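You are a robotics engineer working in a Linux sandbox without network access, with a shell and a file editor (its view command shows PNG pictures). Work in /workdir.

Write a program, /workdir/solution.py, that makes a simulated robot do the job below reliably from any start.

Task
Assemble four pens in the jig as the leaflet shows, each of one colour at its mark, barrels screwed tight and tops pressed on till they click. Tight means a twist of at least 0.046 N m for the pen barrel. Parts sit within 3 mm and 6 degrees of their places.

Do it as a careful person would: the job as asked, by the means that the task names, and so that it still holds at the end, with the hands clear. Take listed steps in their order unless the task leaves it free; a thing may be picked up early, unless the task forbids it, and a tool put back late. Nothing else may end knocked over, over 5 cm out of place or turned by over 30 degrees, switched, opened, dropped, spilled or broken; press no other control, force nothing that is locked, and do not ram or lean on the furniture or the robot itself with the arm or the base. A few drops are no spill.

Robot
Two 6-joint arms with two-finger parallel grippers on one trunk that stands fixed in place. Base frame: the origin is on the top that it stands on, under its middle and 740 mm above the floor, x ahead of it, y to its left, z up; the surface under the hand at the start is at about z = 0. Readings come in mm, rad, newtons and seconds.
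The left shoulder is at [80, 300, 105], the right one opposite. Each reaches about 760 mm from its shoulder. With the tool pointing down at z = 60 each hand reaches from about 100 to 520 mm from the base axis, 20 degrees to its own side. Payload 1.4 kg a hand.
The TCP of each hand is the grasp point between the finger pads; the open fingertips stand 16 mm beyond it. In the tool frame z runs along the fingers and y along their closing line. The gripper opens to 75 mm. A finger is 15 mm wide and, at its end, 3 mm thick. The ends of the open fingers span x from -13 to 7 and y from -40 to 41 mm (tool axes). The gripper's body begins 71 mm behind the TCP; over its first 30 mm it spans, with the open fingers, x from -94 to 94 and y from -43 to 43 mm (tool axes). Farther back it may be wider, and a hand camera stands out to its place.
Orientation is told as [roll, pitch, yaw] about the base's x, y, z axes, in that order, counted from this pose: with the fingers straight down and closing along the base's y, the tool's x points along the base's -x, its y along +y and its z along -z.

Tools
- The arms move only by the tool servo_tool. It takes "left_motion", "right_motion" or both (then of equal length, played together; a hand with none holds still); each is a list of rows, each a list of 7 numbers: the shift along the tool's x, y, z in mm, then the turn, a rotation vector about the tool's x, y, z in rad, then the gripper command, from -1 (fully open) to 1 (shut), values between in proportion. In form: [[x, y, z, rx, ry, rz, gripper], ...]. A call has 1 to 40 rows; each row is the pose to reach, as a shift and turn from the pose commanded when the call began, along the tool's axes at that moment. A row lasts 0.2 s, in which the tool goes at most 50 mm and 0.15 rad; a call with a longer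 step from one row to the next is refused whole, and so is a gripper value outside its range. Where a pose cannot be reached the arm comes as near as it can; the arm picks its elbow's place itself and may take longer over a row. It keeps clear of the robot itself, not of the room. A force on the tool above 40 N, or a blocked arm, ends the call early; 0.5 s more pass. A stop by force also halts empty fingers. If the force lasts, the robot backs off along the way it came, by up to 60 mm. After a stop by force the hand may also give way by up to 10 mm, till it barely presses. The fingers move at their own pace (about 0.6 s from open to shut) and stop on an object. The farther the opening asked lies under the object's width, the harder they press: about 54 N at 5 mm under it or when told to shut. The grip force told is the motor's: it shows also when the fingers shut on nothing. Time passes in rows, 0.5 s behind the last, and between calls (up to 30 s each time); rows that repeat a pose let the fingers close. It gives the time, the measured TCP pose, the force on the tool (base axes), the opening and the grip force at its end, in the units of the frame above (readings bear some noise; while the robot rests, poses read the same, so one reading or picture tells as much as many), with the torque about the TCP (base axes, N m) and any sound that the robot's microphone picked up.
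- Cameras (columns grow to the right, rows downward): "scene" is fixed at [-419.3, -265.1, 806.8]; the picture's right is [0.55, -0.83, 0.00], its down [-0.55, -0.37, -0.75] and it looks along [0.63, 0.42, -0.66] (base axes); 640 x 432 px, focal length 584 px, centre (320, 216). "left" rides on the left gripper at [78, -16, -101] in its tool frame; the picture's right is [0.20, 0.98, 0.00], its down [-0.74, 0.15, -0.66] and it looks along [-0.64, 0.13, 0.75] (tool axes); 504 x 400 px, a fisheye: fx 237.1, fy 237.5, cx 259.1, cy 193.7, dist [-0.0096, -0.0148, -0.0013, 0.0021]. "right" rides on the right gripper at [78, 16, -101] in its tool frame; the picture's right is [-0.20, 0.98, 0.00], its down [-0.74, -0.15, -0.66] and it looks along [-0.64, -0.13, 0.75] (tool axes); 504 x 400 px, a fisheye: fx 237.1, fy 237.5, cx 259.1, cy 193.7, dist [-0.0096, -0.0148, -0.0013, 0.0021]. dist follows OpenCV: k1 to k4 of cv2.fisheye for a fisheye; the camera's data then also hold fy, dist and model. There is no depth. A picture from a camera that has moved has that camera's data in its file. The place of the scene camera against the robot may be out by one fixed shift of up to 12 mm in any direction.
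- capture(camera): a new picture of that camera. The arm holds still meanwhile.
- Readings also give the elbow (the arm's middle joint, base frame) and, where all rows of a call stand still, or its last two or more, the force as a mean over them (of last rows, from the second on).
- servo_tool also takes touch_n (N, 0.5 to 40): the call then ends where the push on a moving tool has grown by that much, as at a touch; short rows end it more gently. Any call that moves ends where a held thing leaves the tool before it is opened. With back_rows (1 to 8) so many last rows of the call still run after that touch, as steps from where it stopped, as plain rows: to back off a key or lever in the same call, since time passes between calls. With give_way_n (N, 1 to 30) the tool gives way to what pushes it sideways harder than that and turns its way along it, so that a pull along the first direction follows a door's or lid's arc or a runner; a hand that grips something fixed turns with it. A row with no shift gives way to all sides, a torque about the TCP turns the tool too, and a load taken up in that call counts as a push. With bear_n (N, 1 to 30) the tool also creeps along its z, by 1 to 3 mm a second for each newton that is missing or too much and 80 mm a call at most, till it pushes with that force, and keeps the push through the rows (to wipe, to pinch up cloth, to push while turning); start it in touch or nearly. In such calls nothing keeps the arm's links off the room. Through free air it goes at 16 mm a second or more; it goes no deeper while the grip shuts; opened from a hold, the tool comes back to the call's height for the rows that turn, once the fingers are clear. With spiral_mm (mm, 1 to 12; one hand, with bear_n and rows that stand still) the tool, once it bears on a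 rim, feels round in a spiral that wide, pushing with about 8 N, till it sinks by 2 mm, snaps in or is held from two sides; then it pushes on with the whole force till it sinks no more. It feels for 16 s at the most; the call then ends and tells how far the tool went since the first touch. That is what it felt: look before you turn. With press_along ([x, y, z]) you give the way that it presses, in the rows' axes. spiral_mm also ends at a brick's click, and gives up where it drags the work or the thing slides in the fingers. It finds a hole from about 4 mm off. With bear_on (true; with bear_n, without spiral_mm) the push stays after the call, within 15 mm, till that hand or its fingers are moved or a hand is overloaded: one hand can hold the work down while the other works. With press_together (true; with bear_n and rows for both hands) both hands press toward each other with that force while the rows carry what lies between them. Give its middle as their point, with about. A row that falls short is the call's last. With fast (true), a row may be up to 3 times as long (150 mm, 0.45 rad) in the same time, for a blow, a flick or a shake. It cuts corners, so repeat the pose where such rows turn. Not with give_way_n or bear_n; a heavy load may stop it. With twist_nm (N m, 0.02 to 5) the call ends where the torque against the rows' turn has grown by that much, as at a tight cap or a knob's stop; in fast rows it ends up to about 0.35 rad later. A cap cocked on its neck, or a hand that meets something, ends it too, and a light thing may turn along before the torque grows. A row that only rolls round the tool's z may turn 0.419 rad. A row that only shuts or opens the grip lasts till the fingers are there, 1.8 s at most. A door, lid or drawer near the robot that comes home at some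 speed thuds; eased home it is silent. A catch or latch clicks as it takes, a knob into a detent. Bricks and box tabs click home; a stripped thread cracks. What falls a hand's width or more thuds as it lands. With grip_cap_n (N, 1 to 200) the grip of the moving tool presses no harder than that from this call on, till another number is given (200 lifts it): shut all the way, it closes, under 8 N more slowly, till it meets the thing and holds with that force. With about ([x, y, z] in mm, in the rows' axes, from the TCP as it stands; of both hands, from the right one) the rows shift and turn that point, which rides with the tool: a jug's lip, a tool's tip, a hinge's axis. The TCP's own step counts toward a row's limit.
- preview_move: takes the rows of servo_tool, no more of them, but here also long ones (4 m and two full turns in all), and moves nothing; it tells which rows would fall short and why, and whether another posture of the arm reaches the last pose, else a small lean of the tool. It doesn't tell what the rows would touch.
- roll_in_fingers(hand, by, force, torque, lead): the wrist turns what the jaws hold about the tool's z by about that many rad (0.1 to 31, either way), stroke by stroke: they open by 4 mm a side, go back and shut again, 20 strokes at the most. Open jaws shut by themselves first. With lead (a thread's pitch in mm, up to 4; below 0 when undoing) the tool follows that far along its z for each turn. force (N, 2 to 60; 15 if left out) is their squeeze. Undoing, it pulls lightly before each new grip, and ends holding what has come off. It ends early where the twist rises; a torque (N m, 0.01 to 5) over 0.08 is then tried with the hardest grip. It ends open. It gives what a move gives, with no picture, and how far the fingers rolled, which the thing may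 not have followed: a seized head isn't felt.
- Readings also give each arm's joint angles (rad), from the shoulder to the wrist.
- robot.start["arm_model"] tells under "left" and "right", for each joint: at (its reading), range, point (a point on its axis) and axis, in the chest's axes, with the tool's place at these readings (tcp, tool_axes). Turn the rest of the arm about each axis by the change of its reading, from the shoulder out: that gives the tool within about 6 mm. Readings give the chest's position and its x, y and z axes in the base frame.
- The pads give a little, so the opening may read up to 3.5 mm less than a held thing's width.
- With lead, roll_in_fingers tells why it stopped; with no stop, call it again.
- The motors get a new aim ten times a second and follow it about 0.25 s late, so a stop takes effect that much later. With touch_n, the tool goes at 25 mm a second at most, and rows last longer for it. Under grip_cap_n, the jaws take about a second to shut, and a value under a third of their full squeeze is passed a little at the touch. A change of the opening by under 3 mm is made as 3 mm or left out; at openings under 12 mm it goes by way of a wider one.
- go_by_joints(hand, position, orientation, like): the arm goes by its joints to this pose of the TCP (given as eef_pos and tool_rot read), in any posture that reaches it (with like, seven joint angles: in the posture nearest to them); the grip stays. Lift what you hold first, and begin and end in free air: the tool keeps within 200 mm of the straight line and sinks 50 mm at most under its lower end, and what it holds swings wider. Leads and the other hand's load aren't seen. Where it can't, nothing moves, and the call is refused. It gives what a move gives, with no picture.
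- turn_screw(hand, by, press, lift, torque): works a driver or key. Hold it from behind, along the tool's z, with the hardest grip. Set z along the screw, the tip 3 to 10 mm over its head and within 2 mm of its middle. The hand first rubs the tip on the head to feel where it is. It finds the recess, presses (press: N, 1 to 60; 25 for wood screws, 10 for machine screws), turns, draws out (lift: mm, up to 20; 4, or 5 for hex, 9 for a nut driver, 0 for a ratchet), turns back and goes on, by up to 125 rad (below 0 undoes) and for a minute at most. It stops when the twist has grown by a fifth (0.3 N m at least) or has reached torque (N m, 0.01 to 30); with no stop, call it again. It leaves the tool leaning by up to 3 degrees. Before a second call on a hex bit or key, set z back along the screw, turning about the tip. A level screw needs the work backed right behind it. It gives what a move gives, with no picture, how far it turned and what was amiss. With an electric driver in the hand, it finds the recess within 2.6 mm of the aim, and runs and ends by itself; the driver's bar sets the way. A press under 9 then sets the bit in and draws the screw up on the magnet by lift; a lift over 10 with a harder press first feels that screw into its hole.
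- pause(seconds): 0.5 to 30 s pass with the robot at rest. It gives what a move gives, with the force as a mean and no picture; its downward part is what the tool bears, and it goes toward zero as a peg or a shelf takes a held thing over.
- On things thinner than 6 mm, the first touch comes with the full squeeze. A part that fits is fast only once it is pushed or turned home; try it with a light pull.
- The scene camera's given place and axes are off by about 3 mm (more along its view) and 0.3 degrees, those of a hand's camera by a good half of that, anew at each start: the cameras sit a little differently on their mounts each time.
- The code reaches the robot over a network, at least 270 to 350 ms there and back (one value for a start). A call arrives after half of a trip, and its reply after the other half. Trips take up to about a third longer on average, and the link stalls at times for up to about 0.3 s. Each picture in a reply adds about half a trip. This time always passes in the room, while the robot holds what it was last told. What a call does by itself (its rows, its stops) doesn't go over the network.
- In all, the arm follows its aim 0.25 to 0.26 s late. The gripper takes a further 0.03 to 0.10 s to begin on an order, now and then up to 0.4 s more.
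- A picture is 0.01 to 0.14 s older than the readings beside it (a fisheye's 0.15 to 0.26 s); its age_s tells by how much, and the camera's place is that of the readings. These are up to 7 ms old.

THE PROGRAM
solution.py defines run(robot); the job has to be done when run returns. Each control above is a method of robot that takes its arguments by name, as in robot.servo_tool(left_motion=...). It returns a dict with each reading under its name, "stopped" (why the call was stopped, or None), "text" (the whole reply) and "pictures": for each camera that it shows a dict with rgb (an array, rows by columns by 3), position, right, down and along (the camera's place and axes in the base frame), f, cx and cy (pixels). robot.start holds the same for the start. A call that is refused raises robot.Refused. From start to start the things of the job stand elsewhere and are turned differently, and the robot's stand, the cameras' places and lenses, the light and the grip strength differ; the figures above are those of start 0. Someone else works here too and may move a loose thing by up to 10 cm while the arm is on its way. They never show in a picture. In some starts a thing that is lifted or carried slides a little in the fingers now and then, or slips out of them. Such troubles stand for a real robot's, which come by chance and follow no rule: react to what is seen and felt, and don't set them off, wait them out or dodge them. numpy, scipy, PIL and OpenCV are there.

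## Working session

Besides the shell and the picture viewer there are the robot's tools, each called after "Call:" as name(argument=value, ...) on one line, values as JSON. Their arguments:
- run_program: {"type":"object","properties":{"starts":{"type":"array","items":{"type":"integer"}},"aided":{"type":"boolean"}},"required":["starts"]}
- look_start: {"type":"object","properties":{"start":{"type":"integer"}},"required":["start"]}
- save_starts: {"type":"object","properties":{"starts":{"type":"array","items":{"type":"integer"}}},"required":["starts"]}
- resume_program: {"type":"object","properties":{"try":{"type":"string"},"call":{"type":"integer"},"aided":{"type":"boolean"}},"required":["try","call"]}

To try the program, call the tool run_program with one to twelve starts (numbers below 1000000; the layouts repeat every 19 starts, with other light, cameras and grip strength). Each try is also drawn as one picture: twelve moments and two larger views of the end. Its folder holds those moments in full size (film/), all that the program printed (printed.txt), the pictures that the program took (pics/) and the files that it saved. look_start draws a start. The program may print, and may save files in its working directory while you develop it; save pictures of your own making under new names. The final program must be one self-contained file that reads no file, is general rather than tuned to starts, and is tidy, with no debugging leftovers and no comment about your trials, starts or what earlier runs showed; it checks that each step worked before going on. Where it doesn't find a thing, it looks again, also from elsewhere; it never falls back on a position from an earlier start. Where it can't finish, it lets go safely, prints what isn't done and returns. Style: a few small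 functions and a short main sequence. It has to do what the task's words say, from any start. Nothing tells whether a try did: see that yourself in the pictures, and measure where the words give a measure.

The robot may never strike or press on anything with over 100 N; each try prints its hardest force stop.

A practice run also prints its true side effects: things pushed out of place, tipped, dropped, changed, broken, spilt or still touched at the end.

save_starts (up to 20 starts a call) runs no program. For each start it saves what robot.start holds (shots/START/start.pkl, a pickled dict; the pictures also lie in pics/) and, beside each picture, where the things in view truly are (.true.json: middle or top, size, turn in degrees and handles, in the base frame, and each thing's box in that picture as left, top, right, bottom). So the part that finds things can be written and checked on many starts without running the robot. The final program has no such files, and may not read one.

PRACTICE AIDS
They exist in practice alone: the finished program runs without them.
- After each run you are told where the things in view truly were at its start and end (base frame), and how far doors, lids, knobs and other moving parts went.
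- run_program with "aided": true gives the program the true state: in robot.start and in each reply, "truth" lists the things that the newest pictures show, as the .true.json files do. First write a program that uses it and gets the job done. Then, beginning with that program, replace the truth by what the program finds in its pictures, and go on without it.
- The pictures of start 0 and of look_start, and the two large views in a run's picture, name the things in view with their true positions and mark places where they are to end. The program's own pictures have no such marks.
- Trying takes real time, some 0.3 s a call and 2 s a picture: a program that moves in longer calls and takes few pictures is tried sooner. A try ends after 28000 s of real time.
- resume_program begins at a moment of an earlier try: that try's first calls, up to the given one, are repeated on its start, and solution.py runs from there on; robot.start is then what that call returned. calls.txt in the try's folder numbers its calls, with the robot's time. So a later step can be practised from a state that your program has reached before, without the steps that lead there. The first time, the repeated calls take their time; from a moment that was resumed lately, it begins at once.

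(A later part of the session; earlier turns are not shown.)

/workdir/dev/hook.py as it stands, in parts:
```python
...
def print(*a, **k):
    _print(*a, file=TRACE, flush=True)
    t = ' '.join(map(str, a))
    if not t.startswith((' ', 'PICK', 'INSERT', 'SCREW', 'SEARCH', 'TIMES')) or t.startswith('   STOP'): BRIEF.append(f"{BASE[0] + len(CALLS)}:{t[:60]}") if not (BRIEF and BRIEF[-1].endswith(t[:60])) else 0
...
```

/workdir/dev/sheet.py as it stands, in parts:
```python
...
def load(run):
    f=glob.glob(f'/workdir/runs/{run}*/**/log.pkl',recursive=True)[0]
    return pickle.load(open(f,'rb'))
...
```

Call:
run_program(starts=[9,13,16,22,3,8,11,14], aided=true)

```text
start 9: the program ran to its end; ended at 1035 s after 360 calls; force stops 0; side effects: none; picture: runs/036_start9/film.png
truly, at the start (base frame, mm): pen grip middle [305.0, 205.0, 33.0], turned -90.0 degrees; ink refill middle [254.0, 264.0, 52.0], turned -90.0 degrees; pen grip middle [205.0, 205.0, 33.0], turned -80.0 degrees; ink refill middle [354.0, 264.0, 52.0], turned -90.0 degrees; pen grip middle [355.0, 205.0, 33.0], turned -70.0 degrees; ink refill middle [204.0, 264.0, 52.0], turned -90.0 degrees; pen grip middle [255.0, 205.0, 33.0], turned -60.0 degrees; ink refill middle [304.0, 264.0, 52.0], turned -90.0 degrees; pen barrel middle [355.0, -160.0, 38.0], turned -90.0 degrees; pen top middle [205.0, -232.0, 42.0], turned -90.0 degrees; pen barrel middle [255.0, -160.0, 38.0], turned -90.0 degrees; pen top middle [305.0, -232.0, 42.0], turned -90.0 degrees; pen barrel middle [305.0, -160.0, 38.0], turned -90.0 degrees; pen top middle [255.0, -232.0, 42.0], turned -90.0 degrees; pen barrel middle [205.0, -160.0, 38.0], turned -90.0 degrees; pen top middle [355.0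, -232.0, 42.0], turned -90.0 degrees
truly, at the end (base frame, mm): pen grip middle [305.0, 205.0, 33.0], turned -90.0 degrees; ink refill middle [254.0, 264.0, 52.0], turned -90.0 degrees; pen grip middle [230.0, 48.0, 34.0], turned -151.0 degrees; ink refill middle [314.0, 219.0, 33.0], turned -88.0 degrees; pen grip middle [355.0, 205.0, 33.0], turned -70.0 degrees; ink refill middle [204.0, 264.0, 52.0], turned -90.0 degrees; pen grip middle [230.0, -64.0, 34.0], turned -30.0 degrees; pen barrel middle [355.0, -160.0, 38.0], turned -90.0 degrees; pen top middle [205.0, -232.0, 42.0], turned -90.0 degrees; pen barrel middle [255.0, -160.0, 38.0], turned -90.0 degrees; pen top middle [305.0, -232.0, 42.0], turned -90.0 degrees; pen barrel middle [305.0, -160.0, 38.0], turned -90.0 degrees; pen top middle [255.0, -232.0, 42.0], turned -90.0 degrees; pen barrel middle [230.0, -64.0, 94.0], turned -76.0 degrees; pen top middle [355.0, -232.0, 42.0], turned -90.0 degrees; large thumb nut middle [280.0, 430.0, 16.0], turned 90.0 degrees
26:DROP red grip [217. 144. 181.]; 26:red grip: let fall; 40:red grip: found again; 49:   STOP servo_tool stopped in row 1 (right hand): the held t; 49:red grip: the right arm did not get through: stopped in row ; 68:red grip: it is not where it was seen; 81:red grip: found again; 115:red grip: it is not where it was seen; 128:red grip: found again; 156:OK red grip; 168:DROP red refill [322. 173. 218.]; 168:red refill: let fall; 183:red refill: found again; 183:red refill: it lies where the fingers cannot get at it; 199:FAILED red refill; 268:DROP black barrel [226. -86. 208.]; 268:black barrel: let fall; 283:black barrel: found again; 356:OK black barrel | real 762

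start 13: the program ran to its end; ended at 1027 s after 343 calls; force stops 0; side effects: none; picture: runs/036_start13/film.png
truly, at the start (base frame, mm): pen grip middle [305.0, 255.0, 33.0], turned -90.0 degrees; ink refill middle [254.0, 314.0, 52.0], turned -90.0 degrees; pen grip middle [205.0, 255.0, 33.0], turned -80.0 degrees; ink refill middle [354.0, 314.0, 52.0], turned -90.0 degrees; pen grip middle [355.0, 255.0, 33.0], turned -70.0 degrees; ink refill middle [204.0, 314.0, 52.0], turned -90.0 degrees; pen grip middle [255.0, 255.0, 33.0], turned -60.0 degrees; ink refill middle [304.0, 314.0, 52.0], turned -90.0 degrees; pen barrel middle [355.0, -110.0, 38.0], turned -90.0 degrees; pen top middle [205.0, -182.0, 42.0], turned -90.0 degrees; pen barrel middle [255.0, -110.0, 38.0], turned -90.0 degrees; pen top middle [305.0, -182.0, 42.0], turned -90.0 degrees; pen barrel middle [305.0, -110.0, 38.0], turned -90.0 degrees; pen top middle [255.0, -182.0, 42.0], turned -90.0 degrees; pen barrel middle [205.0, -110.0, 38.0], turned -90.0 degrees; pen top middle [355.0, -182.0, 42.0], turned -90.0 degrees
truly, at the end (base frame, mm): pen grip middle [305.0, 255.0, 33.0], turned -90.0 degrees; ink refill middle [254.0, 314.0, 52.0], turned -90.0 degrees; pen grip middle [230.0, 98.0, 34.0], turned 30.0 degrees; pen grip middle [355.0, 255.0, 33.0], turned -70.0 degrees; ink refill middle [204.0, 314.0, 52.0], turned -90.0 degrees; pen grip middle [255.0, 255.0, 33.0], turned -60.0 degrees; ink refill middle [304.0, 314.0, 52.0], turned -90.0 degrees; pen barrel middle [355.0, -110.0, 38.0], turned -90.0 degrees; pen top middle [205.0, -182.0, 42.0], turned -90.0 degrees; pen barrel middle [232.0, 97.0, 94.0], turned -31.0 degrees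; pen top middle [305.0, -182.0, 42.0], turned -90.0 degrees; pen barrel middle [305.0, -110.0, 38.0], turned -90.0 degrees; pen top middle [255.0, -182.0, 42.0], turned -90.0 degrees; pen barrel middle [205.0, -110.0, 38.0], turned -90.0 degrees; pen top middle [355.0, -182.0, 42.0], turned -90.0 degrees; large thumb nut middle [220.0, 480.0, 16.0], turned 90.0 degrees
34:DROP red grip [228. 113. 176.]; 34:red grip: let fall; 48:red grip: found again; 69:red grip: the right arm cannot reach that far; 78:red grip: it is not where it was seen; 89:red grip: found again; 144:OK red grip; 160:DROP red refill [241. 106. 216.]; 160:red refill: let fall; 177:red refill: found again; 240:OK red refill; 262:DROP red barrel [226. 102. 204.]; 262:red barrel: let fall; 276:red barrel: found again; 340:OK red barrel | real 734

start 16: the program ran to its end; ended at 940 s after 305 calls; force stops 0; side effects: none; picture: runs/036_start16/film.png
truly, at the start (base frame, mm): pen grip middle [355.0, 155.0, 33.0], turned -90.0 degrees; ink refill middle [304.0, 214.0, 52.0], turned -90.0 degrees; pen grip middle [255.0, 155.0, 33.0], turned -80.0 degrees; ink refill middle [404.0, 214.0, 52.0], turned -90.0 degrees; pen grip middle [405.0, 155.0, 33.0], turned -70.0 degrees; ink refill middle [254.0, 214.0, 52.0], turned -90.0 degrees; pen grip middle [305.0, 155.0, 33.0], turned -60.0 degrees; ink refill middle [354.0, 214.0, 52.0], turned -90.0 degrees; pen barrel middle [405.0, -210.0, 38.0], turned -90.0 degrees; pen top middle [255.0, -282.0, 42.0], turned -90.0 degrees; pen barrel middle [305.0, -210.0, 38.0], turned -90.0 degrees; pen top middle [355.0, -282.0, 42.0], turned -90.0 degrees; pen barrel middle [355.0, -210.0, 38.0], turned -90.0 degrees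; pen top middle [305.0, -282.0, 42.0], turned -90.0 degrees; pen barrel middle [255.0, -210.0, 38.0], turned -90.0 degrees; pen top middle [405.0, -282.0, 42.0], turned -90.0 degrees
truly, at the end (base frame, mm): pen grip middle [355.0, 155.0, 33.0], turned -90.0 degrees; ink refill middle [304.0, 214.0, 52.0], turned -90.0 degrees; pen grip middle [255.0, 155.0, 33.0], turned -80.0 degrees; ink refill middle [404.0, 214.0, 52.0], turned -90.0 degrees; pen grip middle [405.0, 155.0, 33.0], turned -70.0 degrees; ink refill middle [254.0, 214.0, 52.0], turned -90.0 degrees; pen grip middle [280.0, -114.0, 34.0], turned -89.0 degrees; pen barrel middle [405.0, -210.0, 38.0], turned -90.0 degrees; pen top middle [255.0, -282.0, 42.0], turned -90.0 degrees; pen barrel middle [305.0, -210.0, 38.0], turned -90.0 degrees; pen top middle [355.0, -282.0, 42.0], turned -90.0 degrees; pen barrel middle [355.0, -210.0, 38.0], turned -90.0 degrees; pen top middle [305.0, -282.0, 42.0], turned -90.0 degrees; pen barrel middle [282.0, -113.0, 94.0], turned 41.0 degrees; pen top middle [405.0, -282.0, 42.0], turned -90.0 degrees; large thumb nut middle [270.0, 380.0, 16.0], turned 90.0 degrees
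33:DROP black grip [320.  69. 182.]; 33:black grip: let fall; 47:black grip: found again; 58:   STOP servo_tool stopped in row 3 (right hand): the held t; 58:black grip: the right arm did not get through: stopped in ro; 95:OK black grip; 115:DROP black refill [357.  41. 228.]; 115:black refill: let fall; 130:black refill: found again; 139:black refill: it is not in the fingers; 208:OK black refill; 220:DROP black barrel [ 278. -149.  206.]; 220:black barrel: let fall; 236:black barrel: found again; 301:OK black barrel | real 684

start 22: the program ran to its end; ended at 1275 s after 377 calls; force stops 0; side effects: none; picture: runs/036_start22/film.png
truly, at the start (base frame, mm): pen grip middle [255.0, 205.0, 33.0], turned -90.0 degrees; pen grip middle [155.0, 205.0, 33.0], turned -80.0 degrees; ink refill middle [304.0, 264.0, 52.0], turned -90.0 degrees; pen grip middle [305.0, 205.0, 33.0], turned -70.0 degrees; pen grip middle [205.0, 205.0, 33.0], turned -60.0 degrees; ink refill middle [254.0, 264.0, 52.0], turned -90.0 degrees; pen barrel middle [305.0, -160.0, 38.0], turned -90.0 degrees; pen barrel middle [205.0, -160.0, 38.0], turned -90.0 degrees; pen top middle [255.0, -232.0, 42.0], turned -90.0 degrees; pen barrel middle [255.0, -160.0, 38.0], turned -90.0 degrees; pen top middle [205.0, -232.0, 42.0], turned -90.0 degrees; pen barrel middle [155.0, -160.0, 38.0], turned -90.0 degrees; pen top middle [305.0, -232.0, 42.0], turned -90.0 degrees; large thumb nut middle [230.0, 430.0, 16.0], turned 90.0 degrees; leaflet middle [491.0, -51.0, 133.0], turned -87.0 degrees; large thumb nut middle [170.0, 430.0, 16.0], turned 90.0 degrees
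truly, at the end (base frame, mm): pen grip middle [255.0, 205.0, 33.0], turned -90.0 degrees; ink refill middle [204.0, 264.0, 52.0], turned -90.0 degrees; pen grip middle [180.0, 48.0, 34.0], turned -30.0 degrees; ink refill middle [180.0, 47.0, 67.0], turned -125.0 degrees; pen grip middle [180.0, -8.0, 34.0], turned -90.0 degrees; ink refill middle [130.0, 115.0, 6.0], turned -141.0 degrees; pen grip middle [288.0, 1.0, 6.0], turned 93.0 degrees; ink refill middle [254.0, 264.0, 52.0], turned -90.0 degrees; pen barrel middle [305.0, -160.0, 38.0], turned -90.0 degrees; pen top middle [155.0, -232.0, 42.0], turned -90.0 degrees; pen barrel middle [280.0, -46.0, 7.0], turned -94.0 degrees; pen top middle [255.0, -232.0, 42.0], turned -90.0 degrees; pen barrel middle [255.0, -160.0, 38.0], turned -90.0 degrees; pen top middle [205.0, -232.0, 42.0], turned -90.0 degrees; pen barrel middle [155.0, -160.0, 38.0], turned -90.0 degrees; pen top middle [305.0, -232.0, 42.0], turned -90.0 degrees
28:DROP black grip [211.   6. 189.]; 28:black grip: let fall; 43:black grip: found again; 98:black grip: the left arm did not get through: out of reach; 187:FAILED black grip; 237:DROP green refill [186.  -9. 217.]; 237:green refill: let fall; 254:green refill: found again; 254:green refill: it lies where the fingers cannot get at it; 272:FAILED green refill; 345:DROP red barrel [184.  42. 203.]; 345:red barrel: let fall; 360:red barrel: found again; 360:red barrel: it lies where the fingers cannot get at it; 377:FAILED red barrel | real 1741

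start 3: the program ran to its end; ended at 1641 s after 604 calls; force stops 0; side effects: none; picture: runs/036_start3/film.png
truly, at the start (base frame, mm): pen grip middle [255.0, 205.0, 33.0], turned -90.0 degrees; ink refill middle [204.0, 264.0, 52.0], turned -90.0 degrees; ink refill middle [304.0, 264.0, 52.0], turned -90.0 degrees; pen grip middle [305.0, 205.0, 33.0], turned -70.0 degrees; ink refill middle [254.0, 264.0, 52.0], turned -90.0 degrees; pen barrel middle [305.0, -160.0, 38.0], turned -90.0 degrees; pen top middle [155.0, -232.0, 42.0], turned -90.0 degrees; pen barrel middle [205.0, -160.0, 38.0], turned -90.0 degrees; pen top middle [255.0, -232.0, 42.0], turned -90.0 degrees; pen barrel middle [255.0, -160.0, 38.0], turned -90.0 degrees; pen top middle [205.0, -232.0, 42.0], turned -90.0 degrees; pen barrel middle [155.0, -160.0, 38.0], turned -90.0 degrees; pen top middle [305.0, -232.0, 42.0], turned -90.0 degrees; large thumb nut middle [230.0, 430.0, 16.0], turned 90.0 degrees; leaflet middle [491.0, -51.0, 133.0], turned -87.0 degrees; large thumb nut middle [170.0, 430.0, 16.0], turned 90.0 degrees
truly, at the end (base frame, mm): pen grip middle [254.0, 206.0, 33.0], turned -89.0 degrees; ink refill middle [204.0, 264.0, 52.0], turned -90.0 degrees; pen grip middle [62.0, 170.0, 6.0], turned 110.0 degrees; ink refill middle [304.0, 264.0, 52.0], turned -90.0 degrees; pen grip middle [180.0, -8.0, 34.0], turned -90.0 degrees; pen grip middle [180.0, -64.0, 34.0], turned -30.0 degrees; ink refill middle [246.0, 189.0, 33.0], turned 74.0 degrees; pen barrel middle [305.0, -160.0, 38.0], turned -90.0 degrees; pen top middle [155.0, -232.0, 42.0], turned -90.0 degrees; pen barrel middle [205.0, -160.0, 38.0], turned -90.0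 degrees; pen top middle [255.0, -232.0, 42.0], turned -90.0 degrees; pen barrel middle [180.0, -8.0, 94.0], turned 42.0 degrees; pen top middle [205.0, -232.0, 42.0], turned -90.0 degrees; pen barrel middle [155.0, -160.0, 38.0], turned -90.0 degrees; pen top middle [305.0, -232.0, 42.0], turned -90.0 degrees; large thumb nut middle [230.0, 430.0, 16.0], turned 90.0 degrees
26:DROP red grip [167. 152. 185.]; 26:red grip: let fall; 69:red grip: it is nowhere to be seen; 129:red grip: found again; 134:red grip: it is not where it was seen; 180:red grip: it is nowhere to be seen; 230:FAILED red grip; 271:DROP black refill [280. 152. 229.]; 271:black refill: let fall; 287:black refill: found again; 290:black refill: the right arm did not get through: out of reac; 328:FAILED black refill; 403:DROP green barrel [236. -80. 207.]; 403:green barrel: let fall; 417:green barrel: found again; 487:green barrel: it does not sit right; 506:green barrel: it is not in the fingers; 523:green barrel: it is not where it was seen; 538:green barrel: found again; 600:OK green barrel | real 1073

start 8: the program ran to its end; ended at 1125 s after 450 calls; force stops 0; side effects: none; picture: runs/036_start8/film.png
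truly, at the start (base frame, mm): pen grip middle [355.0, 155.0, 33.0], turned -90.0 degrees; ink refill middle [304.0, 214.0, 52.0], turned -90.0 degrees; pen grip middle [255.0, 155.0, 33.0], turned -80.0 degrees; ink refill middle [404.0, 214.0, 52.0], turned -90.0 degrees; pen grip middle [405.0, 155.0, 33.0], turned -70.0 degrees; ink refill middle [254.0, 214.0, 52.0], turned -90.0 degrees; pen grip middle [305.0, 155.0, 33.0], turned -60.0 degrees; ink refill middle [354.0, 214.0, 52.0], turned -90.0 degrees; pen barrel middle [405.0, -210.0, 38.0], turned -90.0 degrees; pen top middle [255.0, -282.0, 42.0], turned -90.0 degrees; pen barrel middle [305.0, -210.0, 38.0], turned -90.0 degrees; pen top middle [355.0, -282.0, 42.0], turned -90.0 degrees; pen barrel middle [355.0, -210.0, 38.0], turned -90.0 degrees; pen top middle [305.0, -282.0, 42.0], turned -90.0 degrees; pen barrel middle [255.0, -210.0, 38.0], turned -90.0 degrees; pen top middle [405.0, -282.0, 42.0], turned -90.0 degrees
truly, at the end (base frame, mm): pen grip middle [355.0, 155.0, 33.0], turned -90.0 degrees; ink refill middle [304.0, 214.0, 52.0], turned -90.0 degrees; pen grip middle [255.0, 155.0, 33.0], turned -80.0 degrees; ink refill middle [404.0, 214.0, 52.0], turned -90.0 degrees; pen grip middle [280.0, -58.0, 34.0], turned -151.0 degrees; ink refill middle [241.0, 64.0, 7.0], turned -139.0 degrees; pen grip middle [280.0, -114.0, 34.0], turned -90.0 degrees; ink refill middle [280.0, -112.0, 67.0], turned -124.0 degrees; pen barrel middle [405.0, -210.0, 38.0], turned -90.0 degrees; pen top middle [255.0, -282.0, 42.0], turned -90.0 degrees; pen barrel middle [305.0, -210.0, 38.0], turned -90.0 degrees; pen top middle [355.0, -282.0, 42.0], turned -90.0 degrees; pen barrel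 middle [355.0, -210.0, 38.0], turned -90.0 degrees; pen top middle [305.0, -282.0, 42.0], turned -90.0 degrees; pen barrel middle [245.0, -237.0, 30.0], turned 24.0 degrees; pen top middle [405.0, -282.0, 42.0], turned -90.0 degrees
30:DROP green grip [281. -63. 176.]; 30:green grip: let fall; 51:green grip: found again; 110:OK green grip; 130:DROP green refill [295. -31. 225.]; 130:green refill: let fall; 147:green refill: found again; 153:green refill: the right arm did not get through: out of reac; 200:FAILED green refill; 272:DROP black barrel [ 275. -175.  207.]; 272:black barrel: let fall; 318:black barrel: it is nowhere to be seen; 441:black barrel: found again; 441:black barrel: it lies where the fingers cannot get at it; 450:FAILED black barrel | real 824

start 11: the program ran to its end; ended at 1503 s after 560 calls; force stops 0; side effects: none; picture: runs/036_start11/film.png
truly, at the start (base frame, mm): pen grip middle [305.0, 205.0, 33.0], turned -90.0 degrees; ink refill middle [254.0, 264.0, 52.0], turned -90.0 degrees; pen grip middle [205.0, 205.0, 33.0], turned -80.0 degrees; ink refill middle [354.0, 264.0, 52.0], turned -90.0 degrees; pen grip middle [355.0, 205.0, 33.0], turned -70.0 degrees; ink refill middle [204.0, 264.0, 52.0], turned -90.0 degrees; pen grip middle [255.0, 205.0, 33.0], turned -60.0 degrees; ink refill middle [304.0, 264.0, 52.0], turned -90.0 degrees; pen barrel middle [355.0, -160.0, 38.0], turned -90.0 degrees; pen top middle [205.0, -232.0, 42.0], turned -90.0 degrees; pen barrel middle [255.0, -160.0, 38.0], turned -90.0 degrees; pen top middle [305.0, -232.0, 42.0], turned -90.0 degrees; pen barrel middle [305.0, -160.0, 38.0], turned -90.0 degrees; pen top middle [255.0, -232.0, 42.0], turned -90.0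 degrees; pen barrel middle [205.0, -160.0, 38.0], turned -90.0 degrees; pen top middle [355.0, -232.0, 42.0], turned -90.0 degrees
truly, at the end (base frame, mm): pen grip middle [305.0, 203.0, 33.0], turned -90.0 degrees; ink refill middle [254.0, 264.0, 52.0], turned -90.0 degrees; pen grip middle [205.0, 205.0, 33.0], turned -80.0 degrees; ink refill middle [354.0, 264.0, 52.0], turned -90.0 degrees; pen grip middle [230.0, -8.0, 34.0], turned -89.0 degrees; pen grip middle [230.0, -64.0, 34.0], turned -150.0 degrees; ink refill middle [327.0, -10.0, 3.0], turned 163.0 degrees; pen barrel middle [355.0, -160.0, 38.0], turned -90.0 degrees; pen top middle [205.0, -232.0, 42.0], turned -90.0 degrees; pen barrel middle [255.0, -160.0, 38.0], turned -90.0 degrees; pen top middle [305.0, -232.0, 42.0], turned -90.0 degrees; pen barrel middle [230.0, -8.0, 94.0], turned 40.0 degrees; pen top middle [255.0, -232.0, 42.0], turned -90.0 degrees; pen barrel middle [205.0, -160.0, 38.0], turned -90.0 degrees; pen top middle [355.0, -232.0, 42.0], turned -90.0 degrees; large thumb nut middle [220.0, 430.0, 16.0], turned 90.0 degrees
30:DROP black grip [275.  62. 183.]; 30:black grip: let fall; 45:black grip: found again; 104:OK black grip; 120:DROP black refill [325. 167. 225.]; 120:black refill: let fall; 136:black refill: found again; 209:black refill: it is nowhere to be seen; 430:FAILED black refill; 500:DROP green barrel [238. -29. 204.]; 500:green barrel: let fall; 516:green barrel: found again; 556:OK green barrel | real 1016

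start 14: the program ran to its end; ended at 1076 s after 338 calls; force stops 0; side effects: none; picture: runs/036_start14/film.png
truly, at the start (base frame, mm): pen grip middle [305.0, 205.0, 33.0], turned -90.0 degrees; ink refill middle [254.0, 264.0, 52.0], turned -90.0 degrees; pen grip middle [205.0, 205.0, 33.0], turned -80.0 degrees; ink refill middle [354.0, 264.0, 52.0], turned -90.0 degrees; pen grip middle [355.0, 205.0, 33.0], turned -70.0 degrees; pen grip middle [255.0, 205.0, 33.0], turned -60.0 degrees; ink refill middle [304.0, 264.0, 52.0], turned -90.0 degrees; pen barrel middle [355.0, -160.0, 38.0], turned -90.0 degrees; pen top middle [205.0, -232.0, 42.0], turned -90.0 degrees; pen barrel middle [255.0, -160.0, 38.0], turned -90.0 degrees; pen top middle [305.0, -232.0, 42.0], turned -90.0 degrees; pen barrel middle [305.0, -160.0, 38.0], turned -90.0 degrees; pen top middle [255.0, -232.0, 42.0], turned -90.0 degrees; pen barrel middle [205.0, -160.0, 38.0], turned -90.0 degrees; pen top middle [355.0, -232.0, 42.0], turned -90.0 degrees; large thumb nut middle [280.0, 430.0, 16.0], turned 90.0 degrees
truly, at the end (base frame, mm): pen grip middle [305.0, 205.0, 33.0], turned -90.0 degrees; pen grip middle [205.0, 205.0, 33.0], turned -80.0 degrees; pen grip middle [230.0, -8.0, 34.0], turned -146.0 degrees; ink refill middle [136.0, 251.0, 3.0], turned 36.0 degrees; pen grip middle [230.0, -64.0, 34.0], turned -89.0 degrees; pen barrel middle [355.0, -160.0, 38.0], turned -90.0 degrees; pen top middle [205.0, -232.0, 42.0], turned -90.0 degrees; pen barrel middle [255.0, -160.0, 38.0], turned -90.0 degrees; pen top middle [305.0, -232.0, 42.0], turned -90.0 degrees; pen barrel middle [305.0, -160.0, 38.0], turned -90.0 degrees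; pen top middle [255.0, -232.0, 42.0], turned -90.0 degrees; pen barrel middle [230.0, -64.0, 94.0], turned -46.0 degrees; pen top middle [355.0, -232.0, 42.0], turned -90.0 degrees; leaflet middle [529.0, -8.0, 133.0], turned -92.0 degrees; clamp bar middle [410.0, 650.0, 22.0], turned -90.0 degrees
42:DROP green grip [333. 117. 177.]; 42:green grip: let fall; 58:green grip: found again; 88:OK green grip; 110:DROP green refill [233. 231. 228.]; 110:green refill: let fall; 130:green refill: found again; 133:green refill: the right arm did not get through: out of reac; 168:FAILED green refill; 249:DROP black barrel [231. -97. 208.]; 249:black barrel: let fall; 266:black barrel: found again; 334:OK black barrel | real 800
```

```bash
cd /workdir; for s in 3 8 14 22; do echo == $s; grep -B3 "TEXT.*out of reach" runs/036_start$s/trace.txt | grep "GRAB\|TEXT\|PUT" | head -5 | cut -c1-200; done; echo; n=$(grep -n "black refill: found again" runs/036_start11/trace.txt | head -1 | cut -d: -f1); sed -n "$n,$((n+52))p" runs/036_start11/trace.txt | grep -v "settle\|truth \|grip (36" | sed 's/off \[[^]]*\]//; s/miss.*sock//' | cut -c1-150; grep -h -B4 "held t" runs/036_start{9,16}/trace.txt | cut -c1-160
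```

```text
== 3
  GRAB right 57.0 [71.88  0.   62.72] [245.8 191.6  33.4] dir 165 tilt 90
   TEXT 290 ['right hand out of reach, approached as far as the arm can: row 38 (row 38: the arm would meet the other arm; short by 4.0 mm and 0.017 rad)']
   TEXT 294 ['left hand out of reach, approached as far as the arm can: row 18 (row 18: the arm would meet the other arm; short by 5.0 mm and 0.017 rad)']
  GRAB right 57.0 [71.88  0.   62.72] [245.8 191.6  33.4] dir 165 tilt 90
   TEXT 298 ['right hand out of reach, approached as far as the arm can: row 38 (row 38: the arm would meet the other arm; short by 9.0 mm and 0.035 rad)']
== 8
  GRAB right 57.0 [71.88  0.   62.72] [249.8  58.7   5.7] dir 135 tilt 93
   TEXT 153 ['right hand out of reach, approached as far as the arm can: row 1 (row 1: the arm would meet the other arm; short by 4.0 mm and 0.0 rad)']
   TEXT 157 ['left hand out of reach, approached as far as the arm can: row 1 (row 1: the arm would meet the other arm; short by 11.0 mm and 0.035 rad)']
  GRAB right 57.0 [71.88  0.   62.72] [250.2  58.5   6. ] dir 136 tilt 94
   TEXT 162 ['right hand out of reach, approached as far as the arm can: row 3 (row 3: the arm would meet the other arm; short by 5.0 mm and 0.017 rad)']
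== 14
  GRAB right 106.0 [41.14  0.    2.98] [145.5 247.    2.5] dir 127 tilt 90
   TEXT 133 ['right hand out of reach, approached as far as the arm can: row 33 (row 33: the arm would meet the other arm; short by 11.0 mm and 0.035 rad)']
   TEXT 137 ['left hand out of reach, approached as far as the arm can: row 1 (row 1: the arm would meet the other arm; short by 14.0 mm and 0.035 rad)']
  GRAB right 106.0 [41.14  0.    2.98] [145.5 247.    2.5] dir 127 tilt 90
   TEXT 140 ['right hand out of reach, approached as far as the arm can: row 33 (row 33: the arm would meet the other arm; short by 9.0 mm and 0.017 rad)']
== 22
   TEXT 98 ["left hand out of reach, approached as far as the arm can: row 1 (row 1: the arm would meet the robot's body; short by 6.0 mm and 0.0 rad)"]
   TEXT 116 ["left hand out of reach, approached as far as the arm can: row 2 (row 2: the arm would meet the robot's body; short by 4.0 mm and 0.0 rad)"]
   TEXT 135 ["left hand out of reach, approached as far as the arm can: row 1 (row 1: the arm would meet the robot's body; short by 4.0 mm and 0.017 rad)"]
   TEXT 153 ["left hand out of reach, approached as far as the arm can: row 1 (row 1: the arm would meet the robot's body; short by 6.0 mm and 0.017 rad)"]
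   TEXT 172 ["left hand out of reach, approached as far as the arm can: row 1 (row 1: the arm would meet the robot's body; short by 6.0 mm and 0.017 rad)"]

black refill: found again
PICK_UP black refill call 136 robot None real 370
  GRAB left 74.0 [-58.21   0.    30.89] [287.3 207.2  33.4] dir -163 tilt 90
  look 30 call 140 sup 33/214   TRUE ([278.0, 210.0, 33.0], -72.0, 90, [29.0, 36.0])
  look 31 call 142 sup 36/195   TRUE ([278.0, 210.0, 33.0], -72.0, 90, [29.0, 36.0])
  look 32 call 144 sup 25/181   TRUE ([278.0, 210.0, 33.0], -72.0, 90, [29.0, 36.0])
    lift -20.7 [274.73 203.73  33.41] [-0.22  0.01 14.31] [-0.2, -0.6, 12.7]
    grip (0, 20) 4.8 16.5
    lift 45 [275.7  202.79  64.55] [ 0.76 -0.86  0.46] [-0.8, 0.6, -1.2]
  held [-58.67   0.29  31.22] 4.8
  PUT left [328.2 -18.6   2.3] dir 72 tilt 90
  look 33 call 151 sup 36/162 miss [ 85.79   9.19 -29.67] lean [0.31 0.95] hold [28.11 -0.09 -1.59] [ 0.96 -0.  ] pen [-0.38 -0.57] foot 34.3 TRUE ([3
  look 34 call 153 sup 39/172 miss [ 86.37   5.05 -28.69] lean [0.31 0.95] hold [28.75 -0.26 -2.72] [ 0.96 -0.  ] pen [-0.28 -0.34] foot 35.3 TRUE ([3
    lift 30 [330.5  -12.97  29.66] [ 0.04 -0.51 -1.41] [-2.2, 1.7, -1.7]
SEARCH black refill call 157 robot 491.6 real 409
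  look 35 call 161 sup 0/591   TRUE ([327.0, -10.0, 3.0], 163.0, 90, [-1.0, 6.0])
  spot 1 0.57 [ 278.1 -199.7   31.8] dir -2 tilt 89
  look 36 call 163 sup 0/484   TRUE ([327.0, -10.0, 3.0], 163.0, 90, [-1.0, 6.0])
  look 37 call 166 sup 0/245   TRUE ([327.0, -10.0, 3.0], 163.0, 90, [-1.0, 6.0])
  spot 3 0.14 [ 221.7 -241.1   82.2] dir -143 tilt 0
  look 38 call 169 sup 0/574   TRUE ([327.0, -10.0, 3.0], 163.0, 90, [-1.0, 6.0])
  spot 1 0.6 [ 280.6 -199.3   32.4] dir -1 tilt 89
  look 39 call 171 sup 0/468   TRUE ([327.0, -10.0, 3.0], 163.0, 90, [-1.0, 6.0])
  look 40 call 174 sup 0/244   TRUE ([327.0, -10.0, 3.0], 163.0, 90, [-1.0, 6.0])
  spot 3 0.14 [ 233.  -240.4   82.1] dir 72 tilt 2
  look 41 call 177 sup 0/541   TRUE ([327.0, -10.0, 3.0], 163.0, 90, [-1.0, 6.0])
  spot 1 0.38 [ 60.2 -62.4  82. ] dir -137 tilt 0
  look 42 call 179 sup 0/226   TRUE ([327.0, -10.0, 3.0], 163.0, 90, [-1.0, 6.0])
  spot 1 0.49 [ 212.4 -254.2    2.4] dir -1 tilt 90
  look 43 call 182 sup 0/583   TRUE ([327.0, -10.0, 3.0], 163.0, 90, [-1.0, 6.0])
  look 44 call 185 sup 0/353   TRUE ([327.0, -10.0, 3.0], 163.0, 90, [-1.0, 6.0])
  spot 3 0.33 [ 226.4 -248.    38.8] dir -2 tilt 87
  look 45 call 187 sup 0/595   TRUE ([327.0, -10.0, 3.0], 163.0, 90, [-1.0, 6.0])
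  spot 1 0.91 [325.9 -16.8   3.3] dir 72 tilt 90
  look 46 call 189 sup 0/448   TRUE ([327.0, -10.0, 3.0], 163.0, 90, [-1.0, 6.0])
  look 47 call 194 sup 0/421   TRUE ([327.0, -10.0, 3.0], 163.0, 90, [-1.0, 6.0])
  spot 3 0.29 [233.4 -22.5  52.2] dir 171 tilt 0
  look 48 call 196 sup 0/608   TRUE ([327.0, -10.0, 3.0], 163.0, 90, [-1.0, 6.0])
  spot 1 0.36 [ 207.8 -255.2    2.3] dir 1 tilt 90
  look 49 call 198 sup 0/527   TRUE ([327.0, -10.0, 3.0], 163.0, 90, [-1.0, 6.0])
  spot 1 0.26 [244.2 125.4  32.7] dir -112 tilt 90
  look 50 call 200 sup 0/178   TRUE ([327.0, -10.0, 3.0], 163.0, 90, [-1.0, 6.0])
  spot 1 0.79 [325.5 -16.1   1.7] dir 72 tilt 88
  look 51 call 202 sup 0/453   TRUE ([327.0, -10.0, 3.0], 163.0, 90, [-1.0, 6.0])
  look 52 call 207 sup 0/395   TRUE ([327.0, -10.0, 3.0], 163.0, 90, [-1.0, 6.0])
  spot 3 0.21 [ 313.  -191.4   38. ] dir 179 tilt 91
  look 53 call 209 sup 0/769   TRUE ([327.0, -10.0, 3.0], 163.0, 90, [-1.0, 6.0])
  spot 1 0.3 [270.1  96.9   2.3] dir -123 tilt 90
  look 7 call 45 sup 52/650 miss [-29.78  -5.62  43.32] foot 10.5 lean [ 0.95 -0.31] off [-17.  12.  -7.  34. -39.  -3.] sock  TRUE ([232.0, 157.0, 6.0], -110.0
    settle [ 1.99 -1.15 -1.56] [-3.44  5.23 -6.8   6.92  6.37 -1.89]
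  look 8 call 47 sup 47/523 miss [-5.89 -3.28 17.22] foot 10.2 lean [ 0.95 -0.31] off [-16.  12.  -6.  36. -38.  -6.] sock  TRUE ([232.0, 157.0, 6.0], -110.0, 9
    lift -28.5 [237.26 154.14  13.49] [-0.59 -1.26 21.94] [2.9, 0.9, 8.3]
   STOP servo_tool stopped in row 1 (right hand): the held thing left the tool; the commanded pose is now the measured one
   TEXT 49 ['stopped in row 1 (right hand): the held thing left the tool; the commanded pose is now the measured one']
red grip: the right arm did not get through: stopped in row 1 (right hand): the held thing left the tool; the commanded pose is now the measured one
--
  look 11 call 54 sup 48/514 miss [-5.57 -2.2  17.68] foot 16.8 lean [-0.99  0.04] off [  5.  11.   7.  -8. -10. -21.] sock  TRUE ([296.0, 94.0, 6.0], 86.0, 90,
    settle [-0.27  0.   -1.26] [ 0.65  5.05 -3.48  3.53  0.04  1.86]
  look 12 call 56 sup 49/526 miss [-3.69 -0.21 18.98] foot 16.9 lean [-0.99  0.04] off [  7.  10.   8.  -8. -10. -22.] sock  TRUE ([296.0, 94.0, 6.0], 86.0, 90,
    lift -28.5 [277.36  98.63  11.66] [-0.27  1.13  3.69] [-0.4, -0.6, 1.0]
   STOP servo_tool stopped in row 3 (right hand): the held thing left the tool; the commanded pose is now the measured one
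   TEXT 58 ['stopped in row 3 (right hand): the held thing left the tool; the commanded pose is now the measured one']
black grip: the right arm did not get through: stopped in row 3 (right hand): the held thing left the tool; the commanded pose is now the measured one
```

```bash
cd /workdir; ls runs/036_start8/trouble*scene* | head; n=$(grep -n "green refill: found again" runs/036_start8/trace.txt | head -1 | cut -d: -f1); sed -n "$((n-4)),$((n+14))p" runs/036_start8/trace.txt | grep -v "truth " | cut -c1-170; python3 - <<'E'
import cv2, numpy as np, pickle
L=pickle.load(open('/workdir/runs/036_start8/log.pkl','rb'))
for k in range(143,163):
    n,kw,d=L['calls'][k]
    if n=='servo_tool': print(k+1,list(kw)[0],len(list(kw.values())[0]),d['left_eef_pos'],d['left_joint angles'],d['right_eef_pos'],d['right_joint angles'])
a=[cv2.imread(f'runs/036_start{s}_scene.png') for s in ('8/trouble_154','3/trouble_291')]
print([x is None for x in a])
cv2.imwrite('/tmp/v.png',np.hstack([x for x in a if x is not None]))
E
```

```text
runs/036_start8/trouble_132_scene.png
runs/036_start8/trouble_154_scene.png
runs/036_start8/trouble_163_scene.png
runs/036_start8/trouble_175_scene.png
runs/036_start8/trouble_186_scene.png
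runs/036_start8/trouble_194_scene.png
runs/036_start8/trouble_273_scene.png
runs/036_start8/trouble_319_scene.png
runs/036_start8/trouble_32_scene.png
runs/036_start8/trouble_368_scene.png
  spot 1 0.85 [250.7  60.4   2.9] dir 136 tilt 92
  look 31 call 144 sup 0/619 miss [-123.11  -95.39  -89.47] foot 132.2 lean [-0.07  0.1 ] off [ 15.   7. -17. -29.  -0. -15.] sock  TRUE ([241.0, 64.0, 7.0], -139.0, 95, 
  look 32 call 147 sup 0/640 miss [-92.   -24.29 -89.42] foot 132.2 lean [-0.07  0.1 ] off [ 14.  14. -24. -27.   1. -16.] sock  TRUE ([241.0, 64.0, 7.0], -139.0, 95, [-1
  spot 3 0.96 [249.8  58.7   5.7] dir 135 tilt 93
green refill: found again
PICK_UP green refill call 147 robot None real 392
  GRAB right 57.0 [71.88  0.   62.72] [249.8  58.7   5.7] dir 135 tilt 93
  look 33 call 152 sup 34/483 miss [-25.45   9.7   35.23] foot 9.2 lean [-0.71  0.7 ] off [-12.  16.  10.  -5.  38. -49.] sock  TRUE ([241.0, 64.0, 7.0], -139.0, 95, [-1.
   TEXT 153 ['right hand out of reach, approached as far as the arm can: row 1 (row 1: the arm would meet the other arm; short by 4.0 mm and 0.0 rad)']
green refill: the right arm did not get through: out of reach
   TEXT 157 ['left hand out of reach, approached as far as the arm can: row 1 (row 1: the arm would meet the other arm; short by 11.0 mm and 0.035 rad)']
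PICK_UP green refill call 160 robot 483.0 real 408
  GRAB right 57.0 [71.88  0.   62.72] [250.2  58.5   6. ] dir 136 tilt 94
   TEXT 162 ['right hand out of reach, approached as far as the arm can: row 3 (row 3: the arm would meet the other arm; short by 5.0 mm and 0.017 rad)']
green refill: the right arm did not get through: out of reach
145 right_motion 8 [228.9, 118.9, 136.0] [0.775, 0.098, 0.0, 1.684, 1.396, 1.587, 0.311] [296.3, -177.6, 187.9] [0.443, -0.152, 0.0, 1.712, 1.23, 1.501, -0.056]
146 left_motion 8 [230.4, 49.2, 135.9] [0.929, 0.309, 0.0, 1.429, 1.438, 1.581, 0.37] [296.2, -177.5, 187.9] [0.445, -0.152, 0.0, 1.712, 1.229, 1.501, -0.056]
148 left_motion 3 [229.8, 50.0, 136.4] [0.927, 0.309, 0.0, 1.428, 1.442, 1.581, 0.368] [296.1, -177.6, 187.8] [0.445, -0.152, 0.0, 1.712, 1.229, 1.501, -0.056]
149 left_motion 26 [286.2, 313.3, 130.9] [-0.101, -0.267, 0.0, 2.019, 1.14, 1.368, -0.581] [295.9, -177.6, 187.6] [0.445, -0.152, 0.0, 1.714, 1.229, 1.501, -0.058]
150 right_motion 29 [286.1, 313.3, 130.8] [-0.101, -0.267, 0.0, 2.019, 1.14, 1.368, -0.581] [202.8, 86.8, 135.1] [1.517, 0.7, 0.0, 1.049, 1.457, 2.231, -0.613]
151 right_motion 5 [286.1, 313.3, 130.8] [-0.101, -0.267, 0.0, 2.019, 1.14, 1.368, -0.581] [205.4, 86.1, 57.0] [1.503, 0.894, 0.0, 1.052, 1.435, 2.196, -0.639]
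153 right_motion 30 [286.1, 313.3, 130.8] [-0.101, -0.267, 0.0, 2.021, 1.14, 1.368, -0.581] [204.7, 88.0, 55.3] [1.504, 0.894, 0.0, 1.054, 1.424, 2.196, -0.639]
157 left_motion 15 [285.9, 312.4, 130.7] [-0.099, -0.267, 0.0, 2.021, 1.14, 1.368, -0.581] [204.2, 87.6, 52.8] [1.504, 0.894, 0.0, 1.065, 1.415, 2.196, -0.641]
158 right_motion 6 [285.9, 312.4, 130.8] [-0.099, -0.267, 0.0, 2.021, 1.14, 1.368, -0.581] [203.6, 86.5, 124.6] [1.517, 0.723, 0.0, 1.061, 1.449, 2.232, -0.618]
159 right_motion 40 [286.1, 312.4, 131.1] [-0.099, -0.267, 0.0, 2.019, 1.14, 1.368, -0.581] [236.8, -268.8, 192.1] [0.155, -0.412, 0.0, 1.868, 1.389, 1.597, 0.178]
160 right_motion 1 [286.1, 312.4, 131.1] [-0.099, -0.267, 0.0, 2.019, 1.14, 1.368, -0.581] [236.9, -268.5, 192.1] [0.157, -0.412, 0.0, 1.868, 1.389, 1.599, 0.182]
161 right_motion 34 [286.2, 312.9, 131.4] [-0.099, -0.269, 0.0, 2.019, 1.14, 1.368, -0.581] [202.2, 86.7, 129.8] [1.52, 0.7, 0.0, 1.072, 1.44, 2.227, -0.634]
162 right_motion 5 [286.2, 312.9, 131.4] [-0.099, -0.269, 0.0, 2.019, 1.14, 1.368, -0.581] [203.6, 85.7, 56.4] [1.508, 0.885, 0.0, 1.072, 1.426, 2.196, -0.66]
[False, False]
```

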